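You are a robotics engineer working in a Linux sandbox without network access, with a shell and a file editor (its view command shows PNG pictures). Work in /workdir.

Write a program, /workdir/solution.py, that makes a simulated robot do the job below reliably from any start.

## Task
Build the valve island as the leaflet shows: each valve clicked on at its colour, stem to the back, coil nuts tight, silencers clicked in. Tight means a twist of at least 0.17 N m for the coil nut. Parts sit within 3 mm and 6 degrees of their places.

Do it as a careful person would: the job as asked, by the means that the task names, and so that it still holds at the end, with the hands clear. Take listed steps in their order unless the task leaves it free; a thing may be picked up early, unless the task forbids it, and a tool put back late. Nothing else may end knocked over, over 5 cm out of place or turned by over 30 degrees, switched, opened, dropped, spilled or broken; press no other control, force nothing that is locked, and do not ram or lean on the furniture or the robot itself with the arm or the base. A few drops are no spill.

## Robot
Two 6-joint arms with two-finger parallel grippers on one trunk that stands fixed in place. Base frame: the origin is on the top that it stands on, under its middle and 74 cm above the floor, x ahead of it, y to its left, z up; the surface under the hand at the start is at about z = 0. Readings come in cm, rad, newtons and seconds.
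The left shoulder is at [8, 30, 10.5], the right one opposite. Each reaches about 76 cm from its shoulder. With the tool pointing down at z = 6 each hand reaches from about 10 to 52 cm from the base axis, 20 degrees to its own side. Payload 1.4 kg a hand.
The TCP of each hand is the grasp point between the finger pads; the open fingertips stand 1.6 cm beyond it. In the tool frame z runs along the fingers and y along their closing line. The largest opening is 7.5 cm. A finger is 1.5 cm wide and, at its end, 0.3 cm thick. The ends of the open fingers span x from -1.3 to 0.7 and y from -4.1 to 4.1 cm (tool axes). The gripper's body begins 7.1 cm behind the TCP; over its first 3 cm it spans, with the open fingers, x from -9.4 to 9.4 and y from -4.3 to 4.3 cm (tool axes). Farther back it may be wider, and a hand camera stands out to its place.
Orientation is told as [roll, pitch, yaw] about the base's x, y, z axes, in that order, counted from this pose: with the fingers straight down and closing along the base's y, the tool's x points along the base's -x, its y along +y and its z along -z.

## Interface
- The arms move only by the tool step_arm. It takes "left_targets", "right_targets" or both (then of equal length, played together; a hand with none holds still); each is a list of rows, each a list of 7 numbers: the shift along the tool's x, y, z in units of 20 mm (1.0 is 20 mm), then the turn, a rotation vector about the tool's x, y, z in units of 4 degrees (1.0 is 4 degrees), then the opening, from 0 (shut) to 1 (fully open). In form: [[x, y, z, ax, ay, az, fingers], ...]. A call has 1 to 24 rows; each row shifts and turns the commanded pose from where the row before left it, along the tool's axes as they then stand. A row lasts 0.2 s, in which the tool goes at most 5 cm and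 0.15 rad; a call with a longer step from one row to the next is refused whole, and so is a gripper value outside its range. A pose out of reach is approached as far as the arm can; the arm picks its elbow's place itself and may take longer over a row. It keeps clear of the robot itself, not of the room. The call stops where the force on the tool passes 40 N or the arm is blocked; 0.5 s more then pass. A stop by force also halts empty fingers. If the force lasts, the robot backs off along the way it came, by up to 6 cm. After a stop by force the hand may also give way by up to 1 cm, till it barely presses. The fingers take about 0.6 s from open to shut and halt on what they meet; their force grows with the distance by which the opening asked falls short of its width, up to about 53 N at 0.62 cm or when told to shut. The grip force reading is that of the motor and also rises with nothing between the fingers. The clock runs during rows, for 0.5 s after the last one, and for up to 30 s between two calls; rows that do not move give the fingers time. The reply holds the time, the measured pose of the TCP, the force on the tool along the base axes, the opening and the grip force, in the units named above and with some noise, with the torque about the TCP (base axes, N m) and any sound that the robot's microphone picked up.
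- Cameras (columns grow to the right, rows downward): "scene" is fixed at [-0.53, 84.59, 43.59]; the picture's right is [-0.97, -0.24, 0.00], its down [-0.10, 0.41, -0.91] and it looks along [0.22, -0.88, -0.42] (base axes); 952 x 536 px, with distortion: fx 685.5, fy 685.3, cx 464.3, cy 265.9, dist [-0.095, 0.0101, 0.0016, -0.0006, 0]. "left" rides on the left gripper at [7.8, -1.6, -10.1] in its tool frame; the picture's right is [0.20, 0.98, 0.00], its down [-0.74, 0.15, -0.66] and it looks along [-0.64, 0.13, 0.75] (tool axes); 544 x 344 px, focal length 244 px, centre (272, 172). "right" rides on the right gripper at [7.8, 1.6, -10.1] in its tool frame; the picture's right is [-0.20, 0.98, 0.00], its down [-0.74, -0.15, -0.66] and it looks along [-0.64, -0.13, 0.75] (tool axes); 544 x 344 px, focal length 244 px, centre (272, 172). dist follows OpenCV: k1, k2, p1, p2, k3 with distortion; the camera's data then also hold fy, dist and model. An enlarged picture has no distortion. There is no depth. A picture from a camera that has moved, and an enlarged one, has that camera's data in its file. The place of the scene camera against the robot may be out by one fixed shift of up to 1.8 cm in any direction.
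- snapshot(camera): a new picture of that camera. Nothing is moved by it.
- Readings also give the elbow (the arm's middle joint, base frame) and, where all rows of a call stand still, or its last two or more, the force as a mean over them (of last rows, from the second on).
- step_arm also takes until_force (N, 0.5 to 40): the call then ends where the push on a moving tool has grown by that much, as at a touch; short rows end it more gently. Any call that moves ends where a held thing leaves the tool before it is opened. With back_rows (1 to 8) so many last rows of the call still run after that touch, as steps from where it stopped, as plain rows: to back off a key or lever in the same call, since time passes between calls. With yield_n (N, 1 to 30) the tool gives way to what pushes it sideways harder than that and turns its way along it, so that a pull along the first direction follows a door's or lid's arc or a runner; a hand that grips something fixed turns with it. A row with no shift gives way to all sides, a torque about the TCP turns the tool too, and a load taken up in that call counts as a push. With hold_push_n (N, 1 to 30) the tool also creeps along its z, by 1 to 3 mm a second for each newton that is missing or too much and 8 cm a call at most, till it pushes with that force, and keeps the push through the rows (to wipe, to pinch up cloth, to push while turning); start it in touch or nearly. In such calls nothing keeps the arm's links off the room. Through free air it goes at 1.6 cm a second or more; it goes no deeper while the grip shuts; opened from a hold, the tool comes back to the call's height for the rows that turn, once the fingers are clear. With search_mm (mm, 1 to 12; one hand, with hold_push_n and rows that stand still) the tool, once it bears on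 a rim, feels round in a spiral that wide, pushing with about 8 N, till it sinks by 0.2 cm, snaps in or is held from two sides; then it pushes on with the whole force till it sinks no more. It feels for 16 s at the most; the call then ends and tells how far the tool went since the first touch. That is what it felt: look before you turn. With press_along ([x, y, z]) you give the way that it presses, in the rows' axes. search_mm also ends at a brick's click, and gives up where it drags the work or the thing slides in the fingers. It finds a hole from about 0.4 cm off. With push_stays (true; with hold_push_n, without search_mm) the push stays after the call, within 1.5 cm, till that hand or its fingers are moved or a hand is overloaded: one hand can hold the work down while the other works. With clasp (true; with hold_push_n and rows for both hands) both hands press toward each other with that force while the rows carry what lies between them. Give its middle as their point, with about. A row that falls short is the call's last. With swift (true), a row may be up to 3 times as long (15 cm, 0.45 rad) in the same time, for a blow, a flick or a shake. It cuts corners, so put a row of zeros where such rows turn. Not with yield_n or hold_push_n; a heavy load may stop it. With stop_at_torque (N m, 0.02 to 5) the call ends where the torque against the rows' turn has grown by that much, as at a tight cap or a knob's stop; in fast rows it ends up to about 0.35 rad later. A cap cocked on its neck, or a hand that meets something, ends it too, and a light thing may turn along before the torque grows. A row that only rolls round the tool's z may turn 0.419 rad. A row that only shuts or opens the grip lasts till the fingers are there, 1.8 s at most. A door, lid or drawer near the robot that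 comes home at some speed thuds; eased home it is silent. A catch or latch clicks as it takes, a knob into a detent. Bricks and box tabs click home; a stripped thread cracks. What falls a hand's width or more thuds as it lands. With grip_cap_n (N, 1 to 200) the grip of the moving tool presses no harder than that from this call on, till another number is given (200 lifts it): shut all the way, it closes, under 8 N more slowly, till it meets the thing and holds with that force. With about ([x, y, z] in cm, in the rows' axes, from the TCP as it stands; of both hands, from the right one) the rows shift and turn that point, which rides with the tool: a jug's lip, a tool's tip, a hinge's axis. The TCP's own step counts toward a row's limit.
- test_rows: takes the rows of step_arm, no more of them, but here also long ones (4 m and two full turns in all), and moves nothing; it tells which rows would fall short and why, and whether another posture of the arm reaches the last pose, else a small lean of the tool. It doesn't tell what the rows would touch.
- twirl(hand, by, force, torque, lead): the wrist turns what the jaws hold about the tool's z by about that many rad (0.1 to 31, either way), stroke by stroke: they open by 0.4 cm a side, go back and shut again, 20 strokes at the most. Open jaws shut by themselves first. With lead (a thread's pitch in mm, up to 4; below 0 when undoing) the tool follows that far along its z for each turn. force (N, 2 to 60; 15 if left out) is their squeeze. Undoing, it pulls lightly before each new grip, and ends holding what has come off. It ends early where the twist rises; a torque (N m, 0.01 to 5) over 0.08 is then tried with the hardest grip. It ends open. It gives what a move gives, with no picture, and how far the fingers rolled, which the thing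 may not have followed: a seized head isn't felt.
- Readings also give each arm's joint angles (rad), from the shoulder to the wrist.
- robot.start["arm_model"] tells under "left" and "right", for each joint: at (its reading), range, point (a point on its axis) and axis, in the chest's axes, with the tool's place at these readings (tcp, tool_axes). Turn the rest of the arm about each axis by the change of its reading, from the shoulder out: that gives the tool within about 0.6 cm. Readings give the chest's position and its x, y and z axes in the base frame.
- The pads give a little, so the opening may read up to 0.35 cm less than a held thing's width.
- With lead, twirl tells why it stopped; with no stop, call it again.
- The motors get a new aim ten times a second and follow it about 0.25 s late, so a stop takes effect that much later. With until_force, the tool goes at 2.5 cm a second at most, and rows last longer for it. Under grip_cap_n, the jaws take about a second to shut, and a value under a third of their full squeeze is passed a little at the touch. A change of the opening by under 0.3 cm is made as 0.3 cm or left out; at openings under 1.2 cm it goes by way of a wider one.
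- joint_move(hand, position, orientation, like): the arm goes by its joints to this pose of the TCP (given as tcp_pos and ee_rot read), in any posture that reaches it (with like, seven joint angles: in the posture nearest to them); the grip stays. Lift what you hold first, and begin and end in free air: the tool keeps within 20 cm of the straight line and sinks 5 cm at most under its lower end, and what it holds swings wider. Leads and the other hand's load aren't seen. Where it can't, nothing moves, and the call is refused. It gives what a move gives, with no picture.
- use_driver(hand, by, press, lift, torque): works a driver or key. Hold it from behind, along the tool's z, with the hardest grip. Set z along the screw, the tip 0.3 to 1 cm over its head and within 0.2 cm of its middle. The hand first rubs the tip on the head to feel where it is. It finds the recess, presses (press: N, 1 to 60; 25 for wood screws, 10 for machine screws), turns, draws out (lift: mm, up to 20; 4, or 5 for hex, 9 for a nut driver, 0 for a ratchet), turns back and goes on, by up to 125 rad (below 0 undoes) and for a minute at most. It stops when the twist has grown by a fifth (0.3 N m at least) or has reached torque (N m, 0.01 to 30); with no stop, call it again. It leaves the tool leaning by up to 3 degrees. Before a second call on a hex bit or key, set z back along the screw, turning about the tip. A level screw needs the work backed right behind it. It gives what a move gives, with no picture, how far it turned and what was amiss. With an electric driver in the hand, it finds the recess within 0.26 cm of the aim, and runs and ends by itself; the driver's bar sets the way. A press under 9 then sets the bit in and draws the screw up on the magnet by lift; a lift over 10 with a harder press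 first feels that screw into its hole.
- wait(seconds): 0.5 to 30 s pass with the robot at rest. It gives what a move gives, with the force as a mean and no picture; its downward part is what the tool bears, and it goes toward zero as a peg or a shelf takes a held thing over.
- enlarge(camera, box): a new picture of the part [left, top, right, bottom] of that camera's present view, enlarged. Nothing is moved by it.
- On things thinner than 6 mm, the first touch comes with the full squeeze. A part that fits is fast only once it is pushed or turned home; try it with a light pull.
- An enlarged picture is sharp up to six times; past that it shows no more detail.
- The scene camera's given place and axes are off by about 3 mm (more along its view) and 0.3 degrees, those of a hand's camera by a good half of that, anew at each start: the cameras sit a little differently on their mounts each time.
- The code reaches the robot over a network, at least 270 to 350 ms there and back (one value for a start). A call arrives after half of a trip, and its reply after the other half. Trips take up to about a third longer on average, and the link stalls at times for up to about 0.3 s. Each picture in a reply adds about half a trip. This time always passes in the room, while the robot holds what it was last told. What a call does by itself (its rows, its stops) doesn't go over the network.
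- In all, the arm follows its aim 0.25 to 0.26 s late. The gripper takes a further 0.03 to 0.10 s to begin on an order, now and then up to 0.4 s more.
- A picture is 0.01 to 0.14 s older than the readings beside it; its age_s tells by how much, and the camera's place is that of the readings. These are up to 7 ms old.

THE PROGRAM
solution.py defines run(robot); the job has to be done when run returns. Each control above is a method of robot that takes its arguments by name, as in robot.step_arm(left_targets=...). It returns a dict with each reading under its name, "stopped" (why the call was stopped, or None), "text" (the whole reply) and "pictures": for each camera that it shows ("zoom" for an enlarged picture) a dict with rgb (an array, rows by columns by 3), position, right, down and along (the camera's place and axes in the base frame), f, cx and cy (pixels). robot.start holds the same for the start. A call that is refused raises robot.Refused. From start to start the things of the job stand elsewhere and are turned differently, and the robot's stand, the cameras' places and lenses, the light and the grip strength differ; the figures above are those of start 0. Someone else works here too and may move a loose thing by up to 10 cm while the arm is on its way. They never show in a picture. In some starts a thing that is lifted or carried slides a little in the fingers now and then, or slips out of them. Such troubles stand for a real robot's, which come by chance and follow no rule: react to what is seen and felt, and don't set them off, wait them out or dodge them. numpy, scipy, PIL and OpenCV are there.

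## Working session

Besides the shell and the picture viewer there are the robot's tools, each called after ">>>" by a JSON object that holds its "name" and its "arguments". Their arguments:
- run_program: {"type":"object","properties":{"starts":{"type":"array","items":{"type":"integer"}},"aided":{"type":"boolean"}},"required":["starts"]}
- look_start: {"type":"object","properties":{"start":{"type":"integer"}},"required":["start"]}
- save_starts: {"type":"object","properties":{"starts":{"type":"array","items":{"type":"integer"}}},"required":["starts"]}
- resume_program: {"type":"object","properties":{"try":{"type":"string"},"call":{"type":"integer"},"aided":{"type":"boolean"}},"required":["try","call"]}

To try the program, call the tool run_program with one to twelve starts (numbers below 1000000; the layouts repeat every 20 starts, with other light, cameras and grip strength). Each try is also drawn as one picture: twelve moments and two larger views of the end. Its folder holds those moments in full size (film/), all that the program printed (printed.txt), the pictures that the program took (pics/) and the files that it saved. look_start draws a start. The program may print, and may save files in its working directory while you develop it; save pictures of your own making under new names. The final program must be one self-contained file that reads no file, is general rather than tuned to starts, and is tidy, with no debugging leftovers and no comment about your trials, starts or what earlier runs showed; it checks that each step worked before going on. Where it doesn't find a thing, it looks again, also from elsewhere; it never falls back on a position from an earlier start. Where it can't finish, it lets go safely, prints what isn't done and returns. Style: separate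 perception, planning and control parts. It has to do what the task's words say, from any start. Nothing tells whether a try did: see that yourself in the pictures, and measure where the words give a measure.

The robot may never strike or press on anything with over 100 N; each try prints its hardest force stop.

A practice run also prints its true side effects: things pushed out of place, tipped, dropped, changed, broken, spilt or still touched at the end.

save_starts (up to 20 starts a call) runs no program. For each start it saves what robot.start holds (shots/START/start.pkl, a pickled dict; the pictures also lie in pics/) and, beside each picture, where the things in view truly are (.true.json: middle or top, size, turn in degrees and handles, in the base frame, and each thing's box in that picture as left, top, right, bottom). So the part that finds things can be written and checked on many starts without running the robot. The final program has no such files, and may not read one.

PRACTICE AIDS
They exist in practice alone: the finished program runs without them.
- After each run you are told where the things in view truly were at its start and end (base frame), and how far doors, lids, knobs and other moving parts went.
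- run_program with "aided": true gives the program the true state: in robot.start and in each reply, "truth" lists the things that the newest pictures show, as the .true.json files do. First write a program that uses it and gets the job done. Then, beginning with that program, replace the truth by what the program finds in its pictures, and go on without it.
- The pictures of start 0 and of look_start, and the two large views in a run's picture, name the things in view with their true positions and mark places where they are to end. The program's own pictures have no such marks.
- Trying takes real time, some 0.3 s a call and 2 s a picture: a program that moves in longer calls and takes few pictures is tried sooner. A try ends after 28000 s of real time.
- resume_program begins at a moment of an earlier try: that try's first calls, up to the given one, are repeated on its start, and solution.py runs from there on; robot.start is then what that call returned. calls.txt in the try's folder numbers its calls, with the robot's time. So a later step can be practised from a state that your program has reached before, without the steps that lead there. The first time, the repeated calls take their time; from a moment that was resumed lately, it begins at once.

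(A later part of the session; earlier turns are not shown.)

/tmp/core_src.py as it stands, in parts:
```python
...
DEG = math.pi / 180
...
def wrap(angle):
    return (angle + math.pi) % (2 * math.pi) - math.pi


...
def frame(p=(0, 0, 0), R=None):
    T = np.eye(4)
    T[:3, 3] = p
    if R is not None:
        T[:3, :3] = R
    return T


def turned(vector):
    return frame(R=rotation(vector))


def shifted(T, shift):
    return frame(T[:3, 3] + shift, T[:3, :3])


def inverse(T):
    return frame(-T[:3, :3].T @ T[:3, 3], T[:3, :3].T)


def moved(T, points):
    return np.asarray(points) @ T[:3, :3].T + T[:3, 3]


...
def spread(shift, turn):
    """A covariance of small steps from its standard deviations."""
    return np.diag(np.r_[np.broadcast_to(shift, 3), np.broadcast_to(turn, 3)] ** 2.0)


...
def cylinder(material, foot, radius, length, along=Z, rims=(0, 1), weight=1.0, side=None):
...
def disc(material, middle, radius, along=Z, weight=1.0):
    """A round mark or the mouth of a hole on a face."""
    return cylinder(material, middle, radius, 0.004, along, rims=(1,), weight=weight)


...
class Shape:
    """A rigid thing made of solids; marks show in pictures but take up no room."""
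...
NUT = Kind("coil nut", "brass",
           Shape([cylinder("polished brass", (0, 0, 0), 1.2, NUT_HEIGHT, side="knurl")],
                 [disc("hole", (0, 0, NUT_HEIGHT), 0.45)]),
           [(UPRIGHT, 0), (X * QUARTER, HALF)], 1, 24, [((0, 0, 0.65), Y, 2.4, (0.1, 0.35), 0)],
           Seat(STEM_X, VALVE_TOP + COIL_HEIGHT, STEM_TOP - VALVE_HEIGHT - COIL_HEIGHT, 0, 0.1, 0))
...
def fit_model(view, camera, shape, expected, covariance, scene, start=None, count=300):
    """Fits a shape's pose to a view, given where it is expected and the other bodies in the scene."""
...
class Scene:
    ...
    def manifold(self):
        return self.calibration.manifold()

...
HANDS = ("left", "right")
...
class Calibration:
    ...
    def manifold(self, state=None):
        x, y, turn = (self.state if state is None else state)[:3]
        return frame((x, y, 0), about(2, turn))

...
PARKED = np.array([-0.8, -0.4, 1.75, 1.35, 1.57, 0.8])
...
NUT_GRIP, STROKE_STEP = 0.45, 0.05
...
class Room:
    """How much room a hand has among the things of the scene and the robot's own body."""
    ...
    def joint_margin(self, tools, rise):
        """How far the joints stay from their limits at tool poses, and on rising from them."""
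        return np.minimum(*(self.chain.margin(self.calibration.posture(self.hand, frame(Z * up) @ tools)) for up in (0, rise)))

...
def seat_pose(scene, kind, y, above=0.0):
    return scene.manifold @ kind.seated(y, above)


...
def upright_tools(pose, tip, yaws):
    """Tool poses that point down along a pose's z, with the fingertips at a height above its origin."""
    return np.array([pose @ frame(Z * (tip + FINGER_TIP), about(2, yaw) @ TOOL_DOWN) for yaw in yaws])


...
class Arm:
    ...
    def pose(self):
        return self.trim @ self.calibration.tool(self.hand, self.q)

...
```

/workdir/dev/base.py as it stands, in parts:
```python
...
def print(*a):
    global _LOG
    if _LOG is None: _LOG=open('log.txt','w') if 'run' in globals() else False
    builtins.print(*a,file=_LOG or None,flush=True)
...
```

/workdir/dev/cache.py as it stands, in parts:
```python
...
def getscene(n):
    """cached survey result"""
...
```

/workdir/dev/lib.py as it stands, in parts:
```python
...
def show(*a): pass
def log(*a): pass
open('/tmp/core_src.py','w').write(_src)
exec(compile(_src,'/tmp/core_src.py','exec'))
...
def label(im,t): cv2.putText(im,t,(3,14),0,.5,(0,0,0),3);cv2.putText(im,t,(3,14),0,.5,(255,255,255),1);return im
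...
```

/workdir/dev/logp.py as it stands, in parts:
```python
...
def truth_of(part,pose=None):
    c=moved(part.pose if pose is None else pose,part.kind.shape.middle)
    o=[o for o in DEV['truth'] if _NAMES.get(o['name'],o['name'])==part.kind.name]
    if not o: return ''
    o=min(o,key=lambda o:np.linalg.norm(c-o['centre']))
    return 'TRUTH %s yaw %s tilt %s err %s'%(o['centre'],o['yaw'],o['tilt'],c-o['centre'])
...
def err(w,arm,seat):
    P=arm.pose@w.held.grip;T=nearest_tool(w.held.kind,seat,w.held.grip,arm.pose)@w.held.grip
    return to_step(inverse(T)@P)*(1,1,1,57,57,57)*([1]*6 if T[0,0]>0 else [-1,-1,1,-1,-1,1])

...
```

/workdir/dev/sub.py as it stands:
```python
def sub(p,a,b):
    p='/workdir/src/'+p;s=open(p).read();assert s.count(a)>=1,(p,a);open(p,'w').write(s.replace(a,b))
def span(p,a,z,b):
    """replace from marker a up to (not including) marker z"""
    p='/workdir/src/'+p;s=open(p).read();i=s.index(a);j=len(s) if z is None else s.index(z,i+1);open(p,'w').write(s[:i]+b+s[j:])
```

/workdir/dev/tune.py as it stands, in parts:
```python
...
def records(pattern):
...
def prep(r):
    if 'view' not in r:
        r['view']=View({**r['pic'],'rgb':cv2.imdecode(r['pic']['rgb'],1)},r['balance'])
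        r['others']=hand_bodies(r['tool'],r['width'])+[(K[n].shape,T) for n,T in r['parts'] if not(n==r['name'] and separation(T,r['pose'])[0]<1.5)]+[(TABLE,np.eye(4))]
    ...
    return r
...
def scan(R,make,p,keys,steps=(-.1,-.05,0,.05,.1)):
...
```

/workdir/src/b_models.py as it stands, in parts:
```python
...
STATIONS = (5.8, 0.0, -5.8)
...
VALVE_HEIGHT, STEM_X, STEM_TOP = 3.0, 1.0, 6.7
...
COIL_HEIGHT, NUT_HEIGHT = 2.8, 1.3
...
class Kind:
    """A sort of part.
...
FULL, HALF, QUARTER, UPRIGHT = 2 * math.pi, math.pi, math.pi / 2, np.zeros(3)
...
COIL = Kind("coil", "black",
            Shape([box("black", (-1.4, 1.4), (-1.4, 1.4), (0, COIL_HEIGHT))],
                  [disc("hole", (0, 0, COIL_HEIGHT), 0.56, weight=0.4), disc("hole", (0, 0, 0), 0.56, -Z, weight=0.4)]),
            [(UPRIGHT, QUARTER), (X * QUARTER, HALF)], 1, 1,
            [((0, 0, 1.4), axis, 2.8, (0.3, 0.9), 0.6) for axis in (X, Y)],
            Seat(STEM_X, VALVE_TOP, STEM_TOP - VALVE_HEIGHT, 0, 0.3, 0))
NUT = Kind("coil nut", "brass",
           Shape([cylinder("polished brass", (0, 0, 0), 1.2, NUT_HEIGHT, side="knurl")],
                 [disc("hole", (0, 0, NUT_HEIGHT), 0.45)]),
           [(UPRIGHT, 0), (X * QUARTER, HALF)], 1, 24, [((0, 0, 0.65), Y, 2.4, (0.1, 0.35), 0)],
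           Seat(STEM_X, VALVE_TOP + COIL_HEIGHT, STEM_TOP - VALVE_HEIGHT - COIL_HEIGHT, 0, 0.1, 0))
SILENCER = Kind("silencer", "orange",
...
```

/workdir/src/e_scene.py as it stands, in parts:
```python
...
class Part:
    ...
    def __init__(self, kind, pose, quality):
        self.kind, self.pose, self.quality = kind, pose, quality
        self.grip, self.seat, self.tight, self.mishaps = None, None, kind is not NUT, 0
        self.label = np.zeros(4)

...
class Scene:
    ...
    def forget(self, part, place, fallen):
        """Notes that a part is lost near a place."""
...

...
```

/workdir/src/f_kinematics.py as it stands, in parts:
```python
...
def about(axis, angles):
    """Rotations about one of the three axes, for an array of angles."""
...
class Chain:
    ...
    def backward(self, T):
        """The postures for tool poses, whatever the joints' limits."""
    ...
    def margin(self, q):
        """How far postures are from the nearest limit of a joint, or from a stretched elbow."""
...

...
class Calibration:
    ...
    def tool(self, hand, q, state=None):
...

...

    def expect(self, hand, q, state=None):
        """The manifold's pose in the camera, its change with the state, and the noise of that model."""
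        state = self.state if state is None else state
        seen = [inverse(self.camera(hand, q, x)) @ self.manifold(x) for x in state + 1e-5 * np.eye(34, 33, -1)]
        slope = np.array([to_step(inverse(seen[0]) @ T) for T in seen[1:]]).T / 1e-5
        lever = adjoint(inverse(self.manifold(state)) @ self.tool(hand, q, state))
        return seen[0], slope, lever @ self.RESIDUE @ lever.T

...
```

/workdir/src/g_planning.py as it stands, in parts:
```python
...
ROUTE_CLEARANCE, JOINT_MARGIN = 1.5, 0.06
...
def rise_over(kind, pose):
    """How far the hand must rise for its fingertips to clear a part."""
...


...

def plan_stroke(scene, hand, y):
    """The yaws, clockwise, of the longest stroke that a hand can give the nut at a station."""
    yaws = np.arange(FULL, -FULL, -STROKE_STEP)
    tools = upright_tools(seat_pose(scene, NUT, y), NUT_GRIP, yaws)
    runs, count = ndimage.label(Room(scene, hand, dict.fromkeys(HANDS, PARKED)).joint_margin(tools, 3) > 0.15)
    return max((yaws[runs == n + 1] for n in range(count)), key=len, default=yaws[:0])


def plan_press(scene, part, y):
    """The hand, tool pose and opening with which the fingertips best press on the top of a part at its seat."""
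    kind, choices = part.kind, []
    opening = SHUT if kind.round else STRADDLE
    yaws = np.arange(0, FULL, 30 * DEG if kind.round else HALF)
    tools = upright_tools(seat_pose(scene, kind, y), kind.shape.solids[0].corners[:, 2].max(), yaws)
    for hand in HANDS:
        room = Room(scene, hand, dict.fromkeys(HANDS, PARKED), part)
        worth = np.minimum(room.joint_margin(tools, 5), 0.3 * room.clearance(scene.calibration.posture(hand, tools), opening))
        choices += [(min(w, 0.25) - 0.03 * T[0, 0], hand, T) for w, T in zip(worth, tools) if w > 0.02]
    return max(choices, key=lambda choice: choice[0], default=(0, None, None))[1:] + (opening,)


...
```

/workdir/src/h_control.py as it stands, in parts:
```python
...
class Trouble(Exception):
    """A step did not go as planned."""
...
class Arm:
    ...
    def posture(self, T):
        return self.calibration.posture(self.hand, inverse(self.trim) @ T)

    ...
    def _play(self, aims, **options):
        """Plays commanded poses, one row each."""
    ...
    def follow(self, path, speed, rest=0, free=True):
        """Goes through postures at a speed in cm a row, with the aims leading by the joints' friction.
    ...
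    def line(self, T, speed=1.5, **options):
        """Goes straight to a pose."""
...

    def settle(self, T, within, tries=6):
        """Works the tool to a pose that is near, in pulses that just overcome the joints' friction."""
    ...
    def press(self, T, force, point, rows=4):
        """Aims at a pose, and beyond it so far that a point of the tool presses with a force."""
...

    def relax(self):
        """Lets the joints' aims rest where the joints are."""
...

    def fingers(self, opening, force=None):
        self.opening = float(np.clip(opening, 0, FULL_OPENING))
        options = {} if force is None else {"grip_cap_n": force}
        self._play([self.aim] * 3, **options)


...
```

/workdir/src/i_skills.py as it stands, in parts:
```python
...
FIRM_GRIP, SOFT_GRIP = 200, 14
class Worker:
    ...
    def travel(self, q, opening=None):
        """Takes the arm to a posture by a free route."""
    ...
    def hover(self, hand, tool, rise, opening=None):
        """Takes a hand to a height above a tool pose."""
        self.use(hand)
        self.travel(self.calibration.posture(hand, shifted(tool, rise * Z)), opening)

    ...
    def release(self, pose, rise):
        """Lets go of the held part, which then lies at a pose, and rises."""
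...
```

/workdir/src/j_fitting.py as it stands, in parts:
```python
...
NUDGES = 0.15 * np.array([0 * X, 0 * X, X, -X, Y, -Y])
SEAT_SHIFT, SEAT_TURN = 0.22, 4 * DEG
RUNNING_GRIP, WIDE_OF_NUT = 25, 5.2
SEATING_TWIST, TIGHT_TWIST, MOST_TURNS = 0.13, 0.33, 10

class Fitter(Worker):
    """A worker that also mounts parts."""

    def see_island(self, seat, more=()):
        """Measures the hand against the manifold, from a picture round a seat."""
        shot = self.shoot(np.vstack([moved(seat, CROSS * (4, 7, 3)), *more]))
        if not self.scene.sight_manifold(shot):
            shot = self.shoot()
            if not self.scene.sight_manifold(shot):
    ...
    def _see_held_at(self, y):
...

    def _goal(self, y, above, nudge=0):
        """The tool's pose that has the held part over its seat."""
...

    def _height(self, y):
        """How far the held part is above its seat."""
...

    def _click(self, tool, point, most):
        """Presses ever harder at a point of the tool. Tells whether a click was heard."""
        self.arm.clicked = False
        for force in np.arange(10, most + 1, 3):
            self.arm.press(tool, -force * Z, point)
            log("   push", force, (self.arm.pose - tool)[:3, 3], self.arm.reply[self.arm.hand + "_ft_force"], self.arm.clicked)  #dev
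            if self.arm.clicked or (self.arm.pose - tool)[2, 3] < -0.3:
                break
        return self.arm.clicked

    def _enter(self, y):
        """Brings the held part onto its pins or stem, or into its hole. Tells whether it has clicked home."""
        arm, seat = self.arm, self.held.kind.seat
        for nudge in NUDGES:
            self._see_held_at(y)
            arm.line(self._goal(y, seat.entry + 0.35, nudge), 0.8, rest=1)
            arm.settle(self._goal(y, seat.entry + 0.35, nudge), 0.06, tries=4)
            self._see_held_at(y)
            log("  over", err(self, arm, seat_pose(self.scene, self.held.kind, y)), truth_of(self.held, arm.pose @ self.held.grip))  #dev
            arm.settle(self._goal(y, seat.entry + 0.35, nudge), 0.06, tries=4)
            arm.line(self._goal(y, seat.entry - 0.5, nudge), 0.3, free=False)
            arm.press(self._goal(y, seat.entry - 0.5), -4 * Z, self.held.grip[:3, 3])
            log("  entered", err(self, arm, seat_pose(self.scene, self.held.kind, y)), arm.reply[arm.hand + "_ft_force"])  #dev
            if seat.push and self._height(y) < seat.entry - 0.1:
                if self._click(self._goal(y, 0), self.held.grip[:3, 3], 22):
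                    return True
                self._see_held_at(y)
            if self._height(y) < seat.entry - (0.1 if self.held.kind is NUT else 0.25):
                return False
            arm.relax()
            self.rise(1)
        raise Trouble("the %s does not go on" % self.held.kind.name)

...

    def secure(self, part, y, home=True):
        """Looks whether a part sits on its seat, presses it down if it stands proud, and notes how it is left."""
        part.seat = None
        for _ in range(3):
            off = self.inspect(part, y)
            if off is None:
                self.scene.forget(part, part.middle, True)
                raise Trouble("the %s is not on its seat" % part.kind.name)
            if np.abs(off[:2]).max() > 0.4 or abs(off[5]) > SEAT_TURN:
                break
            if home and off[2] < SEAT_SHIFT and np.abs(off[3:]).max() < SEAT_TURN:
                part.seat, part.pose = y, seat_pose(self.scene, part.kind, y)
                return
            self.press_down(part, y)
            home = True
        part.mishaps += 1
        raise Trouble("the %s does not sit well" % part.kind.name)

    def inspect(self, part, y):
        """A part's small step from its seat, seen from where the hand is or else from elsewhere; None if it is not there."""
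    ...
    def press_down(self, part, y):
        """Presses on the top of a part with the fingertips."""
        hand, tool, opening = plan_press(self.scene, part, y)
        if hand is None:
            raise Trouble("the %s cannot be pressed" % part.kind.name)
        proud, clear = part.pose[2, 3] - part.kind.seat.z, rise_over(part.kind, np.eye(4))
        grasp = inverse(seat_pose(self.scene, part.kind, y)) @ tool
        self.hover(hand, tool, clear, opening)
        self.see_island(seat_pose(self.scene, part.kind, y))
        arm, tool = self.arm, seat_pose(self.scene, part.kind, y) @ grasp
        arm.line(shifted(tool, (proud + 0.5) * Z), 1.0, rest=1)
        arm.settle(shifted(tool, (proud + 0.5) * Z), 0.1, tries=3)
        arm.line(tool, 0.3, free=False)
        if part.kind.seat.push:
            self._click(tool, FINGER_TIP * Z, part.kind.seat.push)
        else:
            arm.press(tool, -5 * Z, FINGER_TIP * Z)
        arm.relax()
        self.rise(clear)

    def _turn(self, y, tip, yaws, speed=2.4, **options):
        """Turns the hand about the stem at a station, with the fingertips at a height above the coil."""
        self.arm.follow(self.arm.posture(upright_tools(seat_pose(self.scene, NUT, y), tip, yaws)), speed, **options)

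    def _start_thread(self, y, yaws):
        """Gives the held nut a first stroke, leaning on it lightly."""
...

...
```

View /workdir/v/a.png

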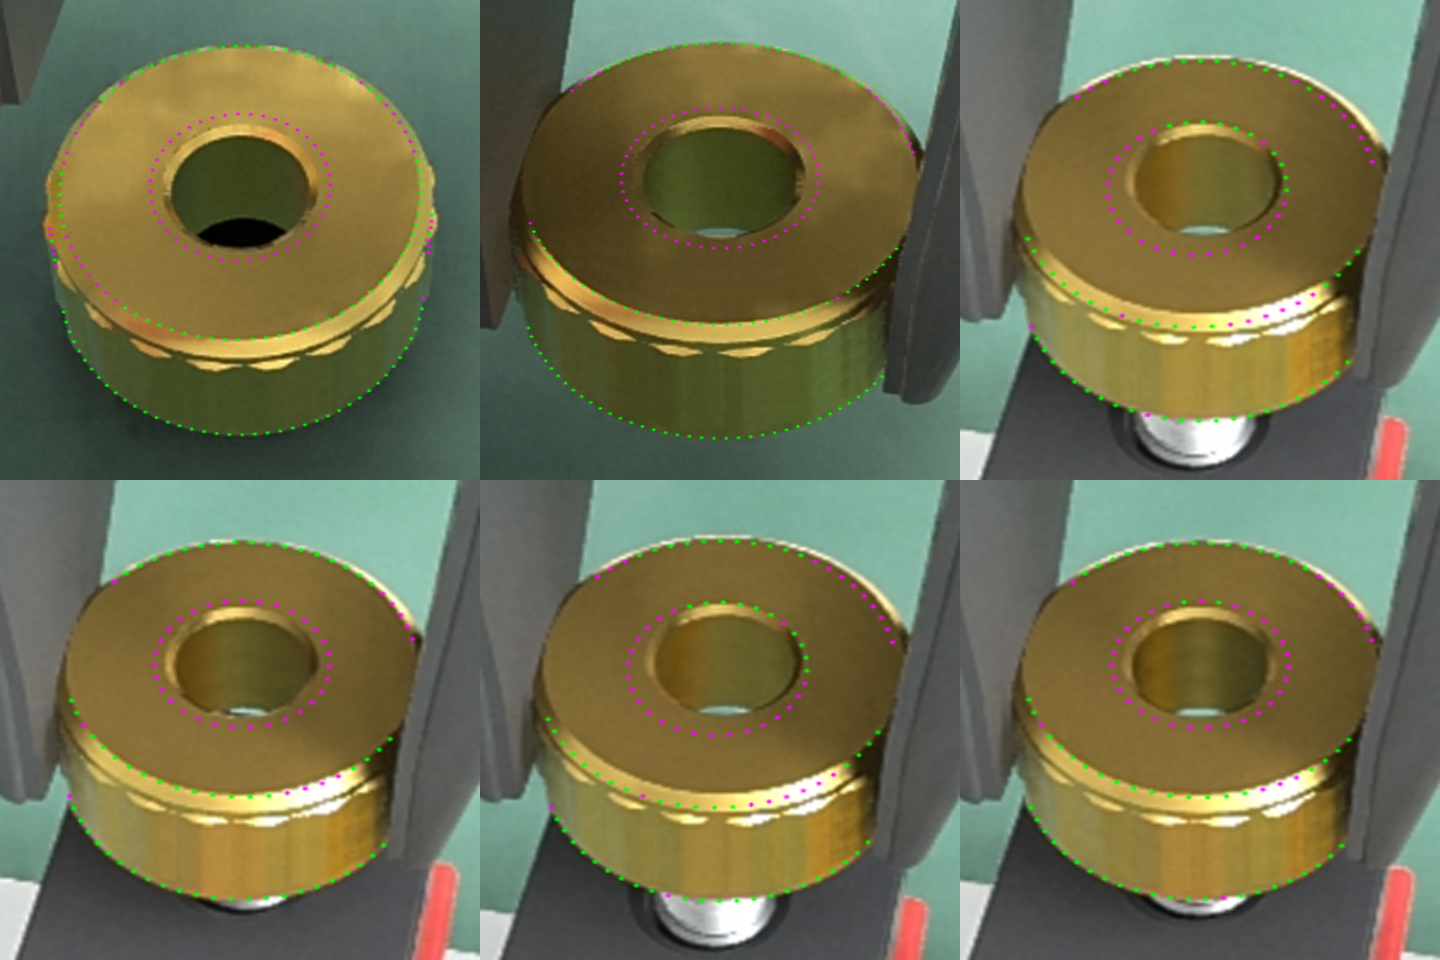

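```bash
cd /workdir/dev; cat > t2.py <<'E'
from tune import *
A=[r for r in records('02[0-6]*') if r['name']=='coil nut']
R=[r for r in A if r['pic']['f']>600 and r['run']!='021']
def make(r,ro=1.17,rt=1.1,rh=.43,zh=.06,cb=.08,H=1.3):
    return Shape([cylinder("polished brass", (0, 0, cb), ro, H-.08-cb, side="knurl",rims=(0,)),cylinder("polished brass",(0,0,H-.08),rt,.08,rims=(1,))],[disc("any", (0, 0, H), rh)])
import tune
def refit2(r,shape,sd=.3,count=400):
    prep(r);return fit_model(r['view'],r['camera'],shape,r['pose'],spread(sd,2*DEG),r['others'],count=count)
tune.refit=refit2
p=dict(ro=1.17,rt=1.1,rh=.45,cb=.08)
for k in range(2): scan(R,make,p,['rh','ro','cb'],(-.04,-.02,0,.02,.04))
print(p)
T={'022':[10.0,10.0,9.9,9.8,9.8,9.7,9.7,9.6,9.6,9.5],'023':[10,9.9,9.9,9.8,9.8,9.7,9.7,9.6,9.5,9.5]}
for name,sh in (('old',NUT.shape),('new',make(None,**p))):
  E=[]
  for r in A:
    if r['run'] in T and 84<=r['n']<=93:
        f=refit2(r,sh,.4);c=moved(inverse(r['manifold'])@f.pose,(0,0,.65))-(1,5.8,T[r['run']][r['n']-84]);E.append(np.r_[c,(inverse(r['manifold'])@f.pose)[:2,2]*57,f.quality])
  print(name,np.mean(E,0),np.std(E,0))
  for r in A:
    if r['width']>3 and r['n'] in(80,89,105) : f=refit2(r,sh,.4);print('  table',r['run'],r['n'],f.pose[2,3].round(2),f.pose[:2,2]*57,round(f.quality,2))
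E
python t2.py
```

```text
rh [0.655 0.661 0.701 0.74  0.697] -> 0.47
ro [0.69  0.719 0.74  0.751 0.757] -> 1.21
cb [0.754 0.754 0.757 0.754 0.753] -> 0.08
rh [0.691 0.714 0.757 0.733 0.625] -> 0.47
ro [0.74  0.751 0.757 0.725 0.67 ] -> 1.21
cb [0.754 0.754 0.757 0.754 0.753] -> 0.08
{'ro': 1.21, 'rt': 1.1, 'rh': 0.47, 'cb': 0.08}
old [ 0.055  0.096 -0.212 -0.222 -1.21   0.69 ] [0.016 0.034 0.036 0.789 0.982 0.016]
  table 020 80 -0.1 [0.559 2.067] 0.78
  table 022 89 8.9 [ 0.064 -0.904] 0.68
  table 023 89 8.82 [-0.693 -1.733] 0.7
  table 026 80 -0.15 [0.576 2.357] 0.78
  table 026 89 -0.19 [0.644 0.708] 0.79
  table 026 105 -0.21 [0.733 0.272] 0.76
new [-0.033 -0.086  0.153 -0.302 -0.927  0.787] [0.007 0.026 0.032 0.197 0.241 0.016]
  table 020 80 0.33 [0.52  1.724] 0.78
  table 022 89 9.24 [-0.186 -0.601] 0.82
  table 023 89 9.21 [-0.419 -1.182] 0.77
  table 026 80 0.3 [0.457 1.572] 0.79
  table 026 89 -0.01 [-0.016 -2.186] 0.76
  table 026 105 0.02 [-1.144 -1.329] 0.77
```

```bash
cd /workdir/dev; python - <<'E'
s=open('t2.py').read()
s=s.replace("for k in range(2): scan(R,make,p,['rh','ro','cb'],(-.04,-.02,0,.02,.04))","")
s=s.replace("(('old',NUT.shape),('new',make(None,**p)))","[(str(q),make(None,**q)) for q in (dict(ro=1.22,rt=1.115,rh=.477,cb=.08),dict(ro=1.22,rt=1.115,rh=.477,cb=.13),dict(ro=1.21,rt=1.115,rh=.477,cb=.04),dict(ro=1.22,rt=1.12,rh=.48,cb=.1))]")
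open('t2.py','w').write(s)
E
python t2.py; cat d1.py cache.py
```

```text
{'ro': 1.17, 'rt': 1.1, 'rh': 0.45, 'cb': 0.08}
{'ro': 1.22, 'rt': 1.115, 'rh': 0.477, 'cb': 0.08} [-0.009 -0.029  0.061 -0.101 -0.593  0.785] [0.006 0.025 0.029 0.195 0.264 0.017]
  table 020 80 0.21 [0.52  1.288] 0.78
  table 022 89 9.15 [-0.038 -0.244] 0.82
  table 023 89 9.11 [-0.171 -0.925] 0.78
  table 026 80 0.18 [0.393 1.131] 0.78
  table 026 89 -0.14 [ 0.108 -1.736] 0.78
  table 026 105 -0.1 [-0.797 -1.05 ] 0.78
{'ro': 1.22, 'rt': 1.115, 'rh': 0.477, 'cb': 0.13} [-0.028 -0.076  0.12   0.074 -0.028  0.795] [0.007 0.024 0.029 0.209 0.268 0.019]
  table 020 80 0.27 [0.404 0.651] 0.79
  table 022 89 9.2 [0.144 0.322] 0.83
  table 023 89 9.17 [ 0.013 -0.342] 0.79
  table 026 80 0.25 [0.287 0.493] 0.78
  table 026 89 -0.07 [ 0.242 -1.088] 0.77
  table 026 105 -0.04 [-0.3   -0.597] 0.78
{'ro': 1.21, 'rt': 1.115, 'rh': 0.477, 'cb': 0.04} [-0.006 -0.022  0.057 -0.052 -0.778  0.77 ] [0.006 0.029 0.031 0.179 0.257 0.017]
  table 020 80 0.21 [0.488 1.416] 0.79
  table 022 89 9.15 [-0.067 -0.393] 0.81
  table 023 89 9.11 [-0.263 -1.063] 0.77
  table 026 80 0.18 [0.366 1.285] 0.8
  table 026 89 -0.13 [ 0.045 -1.872] 0.76
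  table 026 105 -0.1 [-0.908 -1.14 ] 0.8
{'ro': 1.22, 'rt': 1.12, 'rh': 0.48, 'cb': 0.1} [-0.014 -0.04   0.069  0.103 -0.088  0.79 ] [0.006 0.025 0.03  0.2   0.254 0.016]
  table 020 80 0.21 [0.418 0.758] 0.79
  table 022 89 9.15 [0.153 0.259] 0.83
  table 023 89 9.12 [-0.031 -0.41 ] 0.79
  table 026 80 0.18 [0.25  0.608] 0.8
  table 026 89 -0.13 [ 0.202 -1.197] 0.78
  table 026 105 -0.11 [-0.36  -0.685] 0.79
from lib import *
NAMES={'black gasket':'gasket','solenoid coil':'coil'}
def digest(path,verbose=True):
    d=load_survey(path);cal=Calibration(d['start']);sc=Scene(cal);t=[time.time()]
    shots=[Shot(s['pic'],s['h'],s['width'],cal) for s in d['shots']]
    ok=[]
    for h in HANDS:
        S=[s for s in shots if s.hand==h]
        if sc.find_manifold(S):
            ok+=S
            for s in S:
                if s.sighted is None: sc.sight_manifold(s)
    t.append(time.time())
    sc.search(ok,[GASKET]);sc.find_rack(ok);sc.search(ok);t.append(time.time());sc.carve(ok);t.append(time.time())
    truth={}
    for s in d['shots']:
        for o in s['truth'] or []: truth[(o['name'],tuple(o['centre']))]=o
    print(path[8:-11],'shots',len(ok),'sighted',sum(s.sighted is not None for s in shots),'man',cal.state[:3],'rack',None if sc.rack is None else sc.rack[:2,3],'t',np.diff(t).round(1),'missing',{k.name:sc.missing(k) for k in NEEDED if sc.missing(k)})
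    out=[]
    for p in sc.parts:
        c=moved(p.pose,p.kind.shape.middle)
        o=min((o for o in truth.values() if NAMES.get(o['name'],o['name'])==p.kind.name),key=lambda o:np.linalg.norm(c-o['centre']))
        x=''
        if p.kind is COIL: x=' lab%s %d'%(p.label.round(1),wrap(math.atan2(p.pose[1,0],p.pose[0,0])-(o['yaw']+90)*DEG)/DEG)
        out.append('%s %.2f e%.2f%s'%(p.kind.name[:6],p.quality,np.linalg.norm(c-o['centre']),x))
    if verbose: print("   "," | ".join(o.split(" lab")[0] for o in out))
    return sc,ok
if __name__=='__main__':
  ims=[]
  for path in sorted(glob.glob(sys.argv[1])):
    sc,shots=digest(path)
    H=sc.clutter.heights();im=cv2.applyColorMap(np.uint8(np.clip(H*9+(H>0)*30,0,255)),cv2.COLORMAP_JET);im=cv2.resize(im,None,fx=2,fy=2,interpolation=0)
    for s,T in sc.bodies():
        for so in s.solids: cv2.polylines(im,[cv2.convexHull(np.int32((moved(T,so.corners)[:,:2]-FIELD_LOW)[:,::-1]*4+1))],True,(255,255,255))
    ims.append(label(im[::-1,::-1].copy(),path[8:-11]))
  sheet(ims,3)
from d1 import *
def getscene(n):
    """cached survey result"""
    f='/tmp/scene%s.pkl'%n
    path=glob.glob('../runs/01[03]_start%s/survey.pkl'%n)[0]
    if not os.path.exists(f):
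        sc,shots=digest(path,False)
        pickle.dump(dict(state=sc.calibration.state,cov=sc.calibration.covariance,colours=sc.colours,rack=sc.rack,unseen=sc.clutter.unseen,parts=[(p.kind.name,p.pose,p.quality,p.label) for p in sc.parts]),open(f,'wb'))
    c=pickle.load(open(f,'rb'));d=pickle.load(open(path,'rb'))
    cal=Calibration(d['start']);cal.state=c['state'];cal.covariance=c['cov'];sc=Scene(cal);sc.colours=c['colours'];sc.manifold_shape=manifold_shape(sc.colours);sc.rack=c['rack'];sc.clutter.unseen=c['unseen']
    K={k.name:k for k in NEEDED}
    for n,T,q,l in c['parts']: p=Part(K[n],T,q);p.label=l;sc.parts.append(p)
    return sc
def cmap(sc,s=8):
    H=sc.clutter.heights();im=cv2.applyColorMap(np.uint8(np.clip(H*9+(H>0)*30,0,255)),cv2.COLORMAP_JET);im=cv2.resize(im,None,fx=s//2,fy=s//2,interpolation=0)
    for sh,T in sc.bodies():
        for so in sh.solids: cv2.polylines(im,[cv2.convexHull(np.int32((moved(T,so.corners)[:,:2]-FIELD_LOW)[:,::-1]*s+s//4))],True,(255,255,255))
    return im[::-1,::-1].copy()
if __name__=='__main__':
    ims=[label(cmap(getscene(n))[:,240:-200].copy(),str(n)) for n in (0,5,8,10,13,16)]
    sheet(ims,3)
```

```bash
cd /workdir/dev; python - <<'E'
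from sub import *
span('b_models.py','NUT = Kind(','           [(UPRIGHT, 0), (X * QUARTER, HALF)]','''NUT = Kind("coil nut", "brass",
           Shape([cylinder("polished brass", (0, 0, 0.1), 1.22, NUT_HEIGHT - 0.2, side="knurl", rims=(0,)),
                  cylinder("polished brass", (0, 0, 0), 1.125, NUT_HEIGHT, rims=(1,))],
                 [disc("any", (0, 0, NUT_HEIGHT), 0.48)]),
''')
s=open('lib.py').read().replace("def log(*a): pass","def log(*a): pass\ndef truth_of(*a): return ''");open('lib.py','w').write(s)
E
head -c 1500 ../layouts.txt; cat > r1.py <<'E'
from cache import *
for n in (0,5,8,10,13,16,19):
    sc=getscene(n);print(n,sc.manifold[:2,3])
    for y in STATIONS:
        out=[]
        for hand in HANDS:
          for rise,m in ((3,.15),(0,.05),(2,.02)):
            yaws = np.arange(FULL, -FULL, -STROKE_STEP)
            tools = upright_tools(seat_pose(sc, NUT, y), NUT_GRIP, yaws)
            runs, count = ndimage.label(Room(sc, hand, dict.fromkeys(HANDS, PARKED)).joint_margin(tools, rise) > m)
            r=max((yaws[runs == n + 1] for n in range(count)), key=len, default=yaws[:1]);out.append('%s%.1f(%.1f..%.1f)'%(hand[0],np.ptp(r),wrap(r[0]),wrap(r[-1])))
        print('  ',y,*out)
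E
python r1.py; python d1.py '../runs/01[03]_start*/survey.pkl'
```

```text
--- start 0
   baffle nut [20.7, -37.0, 9.4] [3.0, 3.0, 1.6] -90.0 0 
   black gasket [43.2, 11.8, 1.6] [3.0, 5.6, 0.4] -90.0 0 
   black gasket [43.2, 17.8, 1.6] [3.0, 5.6, 0.4] -90.0 0 
   black gasket [43.2, 23.8, 1.6] [3.0, 5.6, 0.4] -90.0 0 
   blue valve [32.9, 25.1, 1.6] [3.2, 5.6, 6.7] 129.0 90 
   bowl guard [20.7, -37.0, 7.7] [5.8, 5.8, 7.8] -90.0 0 
   coil nut [13.6, 20.4, 0.7] [2.4, 2.4, 1.3] -145.0 0 
   coil nut [17.9, 30.4, 0.7] [2.4, 2.4, 1.3] 109.0 0 
   coil nut [31.5, 40.2, 0.7] [2.4, 2.4, 1.3] -71.0 0 
   filter bowl [20.7, -37.0, 8.2] [4.4, 4.4, 7.6] -90.0 0 
   red valve [33.6, 9.7, 1.6] [3.2, 5.6, 6.7] -39.0 90 
   silencer [43.2, 0.8, 2.9] [1.9, 1.9, 5.0] -90.0 0 
   silencer [43.2, 5.8, 2.9] [1.9, 1.9, 5.0] -90.0 0 
   solenoid coil [15.9, -12.4, 1.4] [2.8, 2.8, 2.8] -139.0 0 
   solenoid coil [29.4, -5.6, 1.4] [2.8, 2.8, 2.8] -143.0 0 
   yellow valve [32.9, 33.0, 3.4] [3.2, 5.6, 6.7] -93.0 0 
--- start 1
   air filter leaflet [47.6, -34.0, 13.3] [42.0, 19.3, 26.5] -90.0 0 
   black gasket [43.2, 16.8, 1.6] [3.0, 5.6, 0.4] -90.0 0 
   black gasket [43.2, 22.8, 1.6] [3.0, 5.6, 0.4] -90.0 0 
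   black gasket [43.3, 28.5, 1.6] [3.0, 5.6, 0.4] -88.0 0 
   blue valve [33.7, 19.5, 1.6] [3.2, 5.6, 6.7] 50.0 90 
   bowl guard [20.7, -32.0, 7.7] [5.8, 5.8, 7.8] -90.0 0 
   coil nut [12.7, 37.1, 0.7] [2.4, 2.4, 1.3] -101.0 0 
   coil nut [19.2, 45.3, 0.7] [2.4, 2.4, 1.3] 67.0 0 
   coil nut [31.8, 42.7, 0.7] [2.4, 2.4, 1.3] 66.0 0 
   filter bowl [20.7, -32.0,0 [24.203 12.368]
   5.8 l2.7(0.8..-1.9) l4.3(1.6..-2.7) l4.4(1.7..-2.7) r0.0(0.0..0.0) r0.0(0.0..0.0) r0.0(0.0..0.0)
   0.0 l4.1(1.3..-2.8) l4.3(1.4..-2.9) l4.3(1.4..-2.9) r0.0(0.0..0.0) r0.0(0.0..0.0) r0.0(0.0..0.0)
   -5.8 l0.5(-2.3..-2.9) l4.2(1.2..-3.0) l4.3(1.3..-3.0) r0.0(0.0..0.0) r1.0(0.0..-1.0) r0.6(-0.4..-1.0)
5 [24.5   -7.356]
   5.8 l0.3(1.0..0.6) l4.2(1.1..-3.1) l4.2(1.1..3.1) r0.8(-0.2..-1.0) r4.2(3.1..-1.1) r4.3(3.1..-1.2)
   0.0 l0.0(0.0..0.0) l1.4(1.0..-0.4) l0.9(1.0..0.1) r4.0(2.9..-1.2) r4.2(3.0..-1.2) r4.3(3.0..-1.3)
   -5.8 l0.0(0.0..0.0) l0.0(0.9..0.9) l0.0(0.0..0.0) r4.1(2.8..-1.3) r4.3(2.9..-1.4) r4.3(2.9..-1.4)
8 [29.072  7.8  ]
   5.8 l0.0(0.0..0.0) l4.2(1.5..-2.7) l4.2(1.5..-2.7) r0.0(0.0..0.0) r0.0(0.0..0.0) r0.0(0.0..0.0)
   0.0 l0.0(0.0..0.0) l4.2(1.4..-2.8) l4.2(1.4..-2.9) r0.0(0.0..0.0) r0.0(0.0..0.0) r0.0(0.0..0.0)
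   -5.8 l0.0(0.0..0.0) l1.5(-1.4..-2.9) l0.8(-2.1..-3.0) r0.0(0.0..0.0) r1.0(3.0..2.0) r0.5(3.0..2.5)
10 [24.381  7.938]
   5.8 l4.1(1.3..-2.8) l4.3(1.4..-2.9) l4.3(1.4..-2.9) r0.0(0.0..0.0) r0.0(0.0..0.0) r0.0(0.0..0.0)
   0.0 l1.2(1.2..-0.0) l4.2(1.2..-3.0) l4.3(1.3..-3.0) r0.0(0.0..0.0) r1.2(0.3..-1.0) r0.8(-0.1..-1.0)
   -5.8 l0.0(-3.0..-3.0) l4.2(1.1..-3.1) l4.2(1.1..-3.1) r0.3(-0.6..-0.9) r4.2(3.1..-1.1) r4.2(3.1..-1.1)
13 [29.067 -2.163]
   5.8 l0.0(0.0..0.0) l4.2(1.2..-3.0) l4.2(1.3..-3.0) r0.0(0.0..0.0) r1.1(3.1..2.0) r0.6(3.1..2.4)
   0.0 l0.0(0.0..0.0) l1.6(-1.4..-3.0) l1.0(-2.0..-3.0) r0.0(0.0..0.0) r4.2(3.0..-1.2) r4.2(3.0..-1.3)
   -5.8 l0.0(0.0..0.0) l0.2(-2.8..-3.1) l0.0(0.0..0.0) r0.3(2.8..2.5) r4.2(2.9..-1.4) r4.2(2.9..-1.4)
16 [29.145  7.928]
   5.8 l4.0(1.4..-2.7) l4.2(1.5..-2.8) l4.3(1.5..-2.8) r0.0(0.0..0.0) r0.0(0.0..0.0) r0.0(0.0..0.0)
   0.0 l1.8(-1.0..-2.8) l4.2(1.3..-2.9) l4.2(1.3..-2.9) r0.0(0.0..0.0) r0.6(-0.4..-1.0) r0.3(3.1..2.8)
   -5.8 l0.3(-2.5..-2.9) l4.2(1.2..-3.0) l4.2(1.2..-3.0) r0.0(0.0..0.0) r4.1(3.0..-1.1) r1.7(3.1..1.4)
19 [29.409 -2.16 ]
   5.8 l0.3(-2.5..-2.9) l4.2(1.2..-3.0) l4.2(1.3..-3.0) r0.0(0.0..0.0) r0.2(3.0..2.9) r0.0(0.0..0.0)
   0.0 l0.0(0.0..0.0) l4.1(1.1..-3.0) l1.3(1.2..-0.1) r0.0(0.0..0.0) r1.2(2.9..1.7) r0.6(-0.7..-1.3)
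   -5.8 l0.0(0.0..0.0) l0.4(-2.7..-3.1) l0.0(-3.1..3.1) r0.0(0.0..0.0) r4.2(2.8..-1.4) r4.2(2.8..-1.4)
010_start0 shots 7 sighted 4 man [24.198 12.375 -0.002] rack [43.109 17.406] t [2.  8.4 0.4] missing {'coil': 1}
    gasket 0.74 e0.49 | coil 0.70 e0.47 | gasket 0.68 e0.30 | gasket 0.68 e0.36 | red va 0.83 e0.46 | yellow 0.83 e0.25 | blue v 0.88 e0.50 | coil 0.56 e14.93 | coil n 0.84 e0.42 | coil n 0.81 e0.18 | coil n 0.78 e0.08 | silenc 0.76 e0.44 | silenc 0.69 e0.31
013_start10 shots 14 sighted 6 man [24.39   7.955  0.006] rack [43.428 13.   ] t [ 2.3 11.8  0.7] missing {}
    coil 0.92 e0.32 | coil 0.90 e0.06 | gasket 0.75 e0.35 | gasket 0.74 e0.36 | gasket 0.72 e0.31 | coil 0.65 e0.52 | red va 0.77 e0.31 | yellow 0.83 e0.21 | blue v 0.88 e0.22 | coil n 0.84 e0.25 | coil n 0.81 e0.28 | coil n 0.80 e0.27 | silenc 0.76 e0.32 | silenc 0.64 e0.16
013_start13 shots 14 sighted 5 man [29.065 -2.149 -0.   ] rack [48.098  2.835] t [ 2.1 10.5  0.7] missing {'silencer': 1}
    coil 0.88 e0.12 | coil 0.85 e0.08 | gasket 0.75 e0.32 | gasket 0.72 e0.26 | gasket 0.72 e0.25 | coil 0.69 e0.44 | red va 0.84 e0.15 | yellow 0.76 e0.31 | blue v 0.84 e0.21 | coil n 0.82 e0.15 | coil n 0.75 e0.12 | coil n 0.75 e0.39 | silenc 0.72 e0.22
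013_start16 shots 14 sighted 6 man [29.132  7.95  -0.003] rack [48.104 12.888] t [ 1.5 13.8  0.7] missing {'coil nut': 1}
    coil 0.90 e0.18 | coil 0.87 e0.35 | gasket 0.76 e0.22 | coil 0.72 e0.19 | gasket 0.69 e0.20 | gasket 0.68 e0.31 | red va 0.80 e0.15 | yellow 0.79 e0.17 | blue v 0.81 e0.19 | coil n 0.78 e0.30 | coil n 0.77 e0.11 | silenc 0.69 e0.06 | silenc 0.64 e0.28
013_start19 shots 14 sighted 6 man [29.432 -2.146  0.002] rack [48.183  2.912] t [ 2.  13.7  0.7] missing {}
    coil 0.93 e0.15 | coil 0.92 e0.20 | gasket 0.74 e0.07 | coil 0.72 e0.12 | gasket 0.69 e0.23 | gasket 0.69 e0.25 | red va 0.85 e0.24 | yellow 0.65 e0.03 | blue v 0.88 e0.22 | coil n 0.83 e0.27 | coil n 0.80 e0.15 | coil n 0.76 e0.19 | silenc 0.66 e0.33 | silenc 0.58 e0.35
013_start5 shots 14 sighted 6 man [24.505 -7.372 -0.005] rack [43.596 -2.399] t [ 1.9 13.1  0.7] missing {}
    coil 0.84 e0.46 | coil 0.75 e0.33 | gasket 0.74 e0.43 | gasket 0.73 e0.43 | gasket 0.72 e0.44 | coil 0.71 e0.41 | red va 0.75 e0.32 | yellow 0.74 e0.28 | blue v 0.82 e0.44 | coil n 0.74 e0.14 | coil n 0.73 e0.25 | coil n 0.72 e0.43 | silenc 0.75 e0.41 | silenc 0.69 e0.43
013_start8 shots 14 sighted 6 man [29.05   7.815  0.001] rack [47.81  12.919] t [ 1.7 14.5  0.7] missing {}
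    coil 0.92 e0.22 | coil 0.90 e0.17 | coil 0.78 e0.26 | gasket 0.72 e0.49 | gasket 0.71 e0.45 | gasket 0.70 e0.44 | red va 0.78 e0.17 | yellow 0.79 e0.17 | blue v 0.84 e0.18 | coil n 0.84 e0.17 | coil n 0.81 e0.14 | coil n 0.77 e0.12 | silenc 0.77 e0.25 | silenc 0.62 e0.47
```

```bash
cd /workdir/dev; python - <<'E'
from sub import *
sub('b_models.py','1.125, NUT_HEIGHT','1.125, NUT_HEIGHT')
sub('b_models.py','STEM_TOP - VALVE_HEIGHT - COIL_HEIGHT, 0, 0.1, 0))','STEM_TOP - VALVE_HEIGHT - COIL_HEIGHT, 0, 0.15, 0))')
sub('f_kinematics.py','''    def expect(self''','''    def leaning_posture(self, hand, T):
        """As posture; but where the wrist cannot pitch down so far, the tool leans outward as little as it must."""
        chain, T = self.chains[hand], np.array(T)
        for _ in range(5):
            q = self.posture(hand, T)
            excess, waist = np.maximum(0, q[..., 3] - chain.limits[3, 1] + 0.035), chain.signs[0] * q[..., 0]
            T[..., :3, :3] = about(2, waist) @ about(1, -0.6 * excess) @ about(2, -waist) @ T[..., :3, :3]
        return q

    def expect(self''')
sub('h_control.py','self.calibration.posture(self.hand, inverse(self.trim) @ T)','self.calibration.leaning_posture(self.hand, inverse(self.trim) @ T)')
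sub('h_control.py','self._play([self.aim] * 3, **options)','self._play([self.aim] * 2, **options)')
sub('i_skills.py','self.travel(self.calibration.posture(hand, shifted(tool, rise * Z)), opening)','self.travel(self.calibration.leaning_posture(hand, shifted(tool, rise * Z)), opening)')
span('g_planning.py','def plan_stroke','def plan_press','''def turnable(scene, hand, tools):
    """Which tool poses a hand can take, leaning by no more than a grip on a nut allows."""
    calibration, chain = scene.calibration, scene.calibration.chains[hand]
    q = calibration.leaning_posture(hand, tools)
    upright = (calibration.tool(hand, q)[:, :3, 2] * tools[:, :3, 2]).sum(1) > math.cos(3.5 * DEG)
    return upright & (chain.margin(q) > 0.02) & (np.abs(q[:, 5]) < chain.limits[5, 1] - 0.12)


def plan_stroke(scene, hand, y):
    """The yaws, clockwise, of the longest stroke that a hand can give the nut at a station."""
    yaws = np.arange(FULL, -FULL, -STROKE_STEP)
    runs, count = ndimage.label(turnable(scene, hand, upright_tools(seat_pose(scene, NUT, y), NUT_GRIP, yaws)))
    return max((yaws[runs == n + 1] for n in range(count)), key=len, default=yaws[:0])


def plan_first_stroke(scene, hand, y, tool):
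    """Tool poses that turn a held nut clockwise about its stem, by up to half a turn."""
    seat = seat_pose(scene, NUT, y)
    tools = seat @ np.array([turned(-Z * angle) for angle in np.arange(0, HALF, STROKE_STEP)]) @ inverse(seat) @ tool
    return tools[:max(1, np.cumprod(turnable(scene, hand, tools)).sum())]


def plan_nut_entry(scene, move):
    """The tool's pose for putting a held nut on: with room for a first stroke, and a view from the front or back."""
    seat, room = move.place.pose, Room(scene, move.hand, dict.fromkeys(HANDS, PARKED))
    tools = seat @ NUT.alike @ inverse(seat) @ move.put
    strokes = np.array([len(plan_first_stroke(scene, move.hand, move.place.y, tool)) for tool in tools]) * STROKE_STEP
    worth = np.minimum(strokes, 1.6) + np.abs(tools[:, 0, 0]) - 0.2 * tools[:, 0, 0]
    return tools[np.argmax(worth + 40 * np.minimum(room.joint_margin(tools, move.place.rise), JOINT_MARGIN))]


''')
sub('e_scene.py','''        self.grip, self.seat, self.tight, self.mishaps = None, None, kind is not NUT, 0
''','''        self.grip, self.seat, self.mishaps = None, None, 0
        self.tight, self.turned = kind is not NUT, 0.0
''')
span('j_fitting.py','    def _enter','    def secure','''    def _lower(self, y, nudge):
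        """Lines the held part up with its pins, stem or hole, and lowers it with a light push."""
        arm, entry = self.arm, self.held.kind.seat.entry
        self._see_held_at(y)
        arm.line(self._goal(y, entry + 0.35, nudge), 0.8, rest=1)
        arm.settle(self._goal(y, entry + 0.35, nudge), 0.06, tries=3)
        self._see_held_at(y)
        log("  over", err(self, arm, seat_pose(self.scene, self.held.kind, y)), truth_of(self.held, arm.pose @ self.held.grip))  #dev
        arm.settle(self._goal(y, entry + 0.35, nudge), 0.06, tries=4)
        arm.line(self._goal(y, entry - 0.5, nudge), 0.3, free=False)
        arm.press(self._goal(y, entry - 0.5), -4 * Z, self.held.grip[:3, 3])
        log("  entered", err(self, arm, seat_pose(self.scene, self.held.kind, y)), arm.reply[arm.hand + "_ft_force"])  #dev

    def _drive(self, y):
        """Takes a lowered part as far home as its grip can. Tells whether it is on its guides."""
        arm, part, kind = self.arm, self.held, self.held.kind
        if self._height(y) > kind.seat.entry - 0.1:
            return False
        if kind is NUT:
            return self._start_thread(y)
        if kind.seat.push:
            if self._click(self._goal(y, 0), part.grip[:3, 3], 22):
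                return True
            self._see_held_at(y)
        if self._height(y) > kind.seat.entry - 0.25:
            return False
        if kind is COIL:
            arm.line(self._goal(y, 0), 0.5, free=False)
            arm.press(self._goal(y, 0), -3 * Z, part.grip[:3, 3])
        return True

    def mount(self, move):
        """Puts the held part on its seat, and checks that it is home; a nut is only started on its thread."""
        arm, part, y, kind = self.arm, self.held, move.place.y, self.held.kind
        self.hover(arm.hand, plan_nut_entry(self.scene, move) if kind is NUT else move.put, move.place.rise)
        arm.clicked = False
        for nudge in NUDGES:
            self._lower(y, nudge)
            if self._drive(y):
                break
            arm.relax()
            self.rise(1)
        else:
            raise Trouble("the %s does not go on" % kind.name)
        self.release(seat_pose(self.scene, kind, y), rise_over(kind, np.eye(4)) + 0.5)
        if kind is NUT:
            part.seat = y
        else:
            self.secure(part, y, arm.clicked or not kind.seat.push)

''')
span('j_fitting.py','    def _turn',None,'''    def _start_thread(self, y):
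        """Gives the held nut a first stroke, leaning on it lightly. Tells whether it then sits on its stem."""
        arm, nut = self.arm, self.held
        tools = plan_first_stroke(self.scene, arm.hand, y, self._goal(y, self._height(y)))
        arm.relax()
        arm.fingers(0, RUNNING_GRIP)
        arm.follow(arm.posture(frame(-0.25 * Z) @ tools), TURNING_SPEED, free=False)
        self._see_held_at(y)
        off = (inverse(seat_pose(self.scene, NUT, y)) @ arm.pose @ nut.grip)[:3, 3]
        log("  started", len(tools), off, truth_of(nut, arm.pose @ nut.grip))  #dev
        if np.linalg.norm(off[:2]) < 0.3 and off[2] < NUT.seat.entry - 0.1:
            nut.turned = len(tools) * STROKE_STEP
            return True
        arm.follow(arm.posture(tools[::-1]), TURNING_SPEED, free=False)
        return False

    def _turn(self, y, yaws, lift, **options):
        """Turns the hand about the stem at a station."""
        tools = upright_tools(seat_pose(self.scene, NUT, y), NUT_GRIP + lift, yaws)
        self.arm.follow(self.arm.posture(tools), TURNING_SPEED, **options)

    def _stroke(self, nut, yaws, gauge):
        """Grips the nut and turns it clockwise: lightly while it runs, and in small firm steps once it seats.

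        Returns the yaws that were passed.
        """
        arm, done = self.arm, 1
        arm.settle(upright_tools(seat_pose(self.scene, NUT, nut.seat), NUT_GRIP, yaws[:1])[0], 0.2, tries=4)
        arm.fingers(0, FIRM_GRIP if gauge.seating else RUNNING_GRIP)
        if abs(arm.width - 2.25) > 0.35:
            raise Trouble("the nut was not gripped well")
        while done < len(yaws) and not gauge.tight:
            seating = gauge.seating
            step = yaws[done:][:1 if seating else 12 if nut.turned > FREE_TURNS * FULL else 46]
            self._turn(nut.seat, step, -0.1, free=False)
            done, nut.turned = done + len(step), nut.turned + len(step) * STROKE_STEP
            gauge.note(arm.twist)
            log("   twist %.2f" % arm.twist, gauge.seating, "%.2f" % (nut.turned / FULL), "lead %.3f" % (arm.chain.backward(arm.aim) - arm.q)[5], arm.width)  #dev
            if gauge.seating != seating:
                arm.fingers(0, FIRM_GRIP if gauge.seating else RUNNING_GRIP)
        if gauge.seating:
            arm.relax()
        arm.fingers(WIDE_OF_NUT)
        return yaws[:done]

    def _nut_height(self, nut):
        off = self.inspect(nut, nut.seat)
        if off is None or np.abs(off[:2]).max() > 0.5:
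            self.scene.forget(nut, nut.middle, True)
            raise Trouble("a coil nut is not on its stem")
        nut.pose = seat_pose(self.scene, NUT, nut.seat, max(0, off[2]))
        return off[2]

    def tighten(self, nut):
        """Runs a nut down stroke by stroke until its twist is well over what is asked, and checks that it is down."""
        y, gauge = nut.seat, TwistGauge()
        self._nut_height(nut)
        strokes = {hand: plan_stroke(self.scene, hand, y) for hand in HANDS}
        hand = max(HANDS, key=lambda hand: len(strokes[hand]) + 20 * (hand == self.arm.hand))
        if len(strokes[hand]) < 8:
            raise Trouble("no hand can turn a coil nut")
        yaws, limit = strokes[hand], nut.turned + MOST_TURNS * FULL
        self.hover(hand, upright_tools(seat_pose(self.scene, NUT, y), NUT_GRIP, yaws[:1])[0], 2.5, WIDE_OF_NUT)
        self.see_island(seat_pose(self.scene, NUT, y))
        self._turn(y, yaws[:1], 0, rest=1)
        while True:
            passed = self._stroke(nut, yaws, gauge)
            if gauge.tight or nut.turned > limit:
                break
            self._turn(y, passed[::-1], 0.1, rest=1)
        self.rise(2.5)
        log("tighten", hand, len(yaws), gauge.tight, gauge.firm, nut.turned / FULL)  #dev
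        if self._nut_height(nut) > SEAT_SHIFT or not gauge.tight:
            raise Trouble("a coil nut is not tight")
        nut.tight = True
''')
span('j_fitting.py','RUNNING_GRIP, WIDE','class Fitter','''RUNNING_GRIP, TURNING_SPEED, WIDE_OF_NUT = 25, 3.4, 5.2
FREE_TURNS, MOST_TURNS = 5.3, 10


class TwistGauge:
    """Tells from the wrist's torque, less what it reads while the nut runs free, whether the nut seats and is tight."""

    SEATING, TIGHT = 0.13, 0.32

    def __init__(self):
        self.idle, self.firm, self.patience = [0.1], [0.0, 0.0], 0

    def note(self, reading):
        twist = reading - np.median(self.idle)
        if self.seating:
            self.firm.append(twist)
        elif twist < self.SEATING:
            self.idle.append(reading)
        self.patience = 8 if twist > self.SEATING else max(0, self.patience - 1)

    @property
    def seating(self):
        return self.patience > 0

    @property
    def tight(self):
        return np.mean(sorted(self.firm)[-2:]) > self.TIGHT


''')
sub('j_fitting.py','''        self.arm.clicked = False
        for force''','''        for force''')
sub('j_fitting.py','''        if part.kind.seat.push:
            self._click(tool''','''        if part.kind.seat.push:
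            arm.clicked = False
            self._click(tool''')
E
cd ..; cat > dev/e8.py <<'E'
def prepare(job):
    sc=job.scene
    for p in sc.parts:
        if p.mounted: p.pose=seat_pose(sc,p.kind,p.seat)
E
dev/rb.sh 026 p11 e8.py
```

```text
runs/026_start10/state_p11.pkl call 763
```

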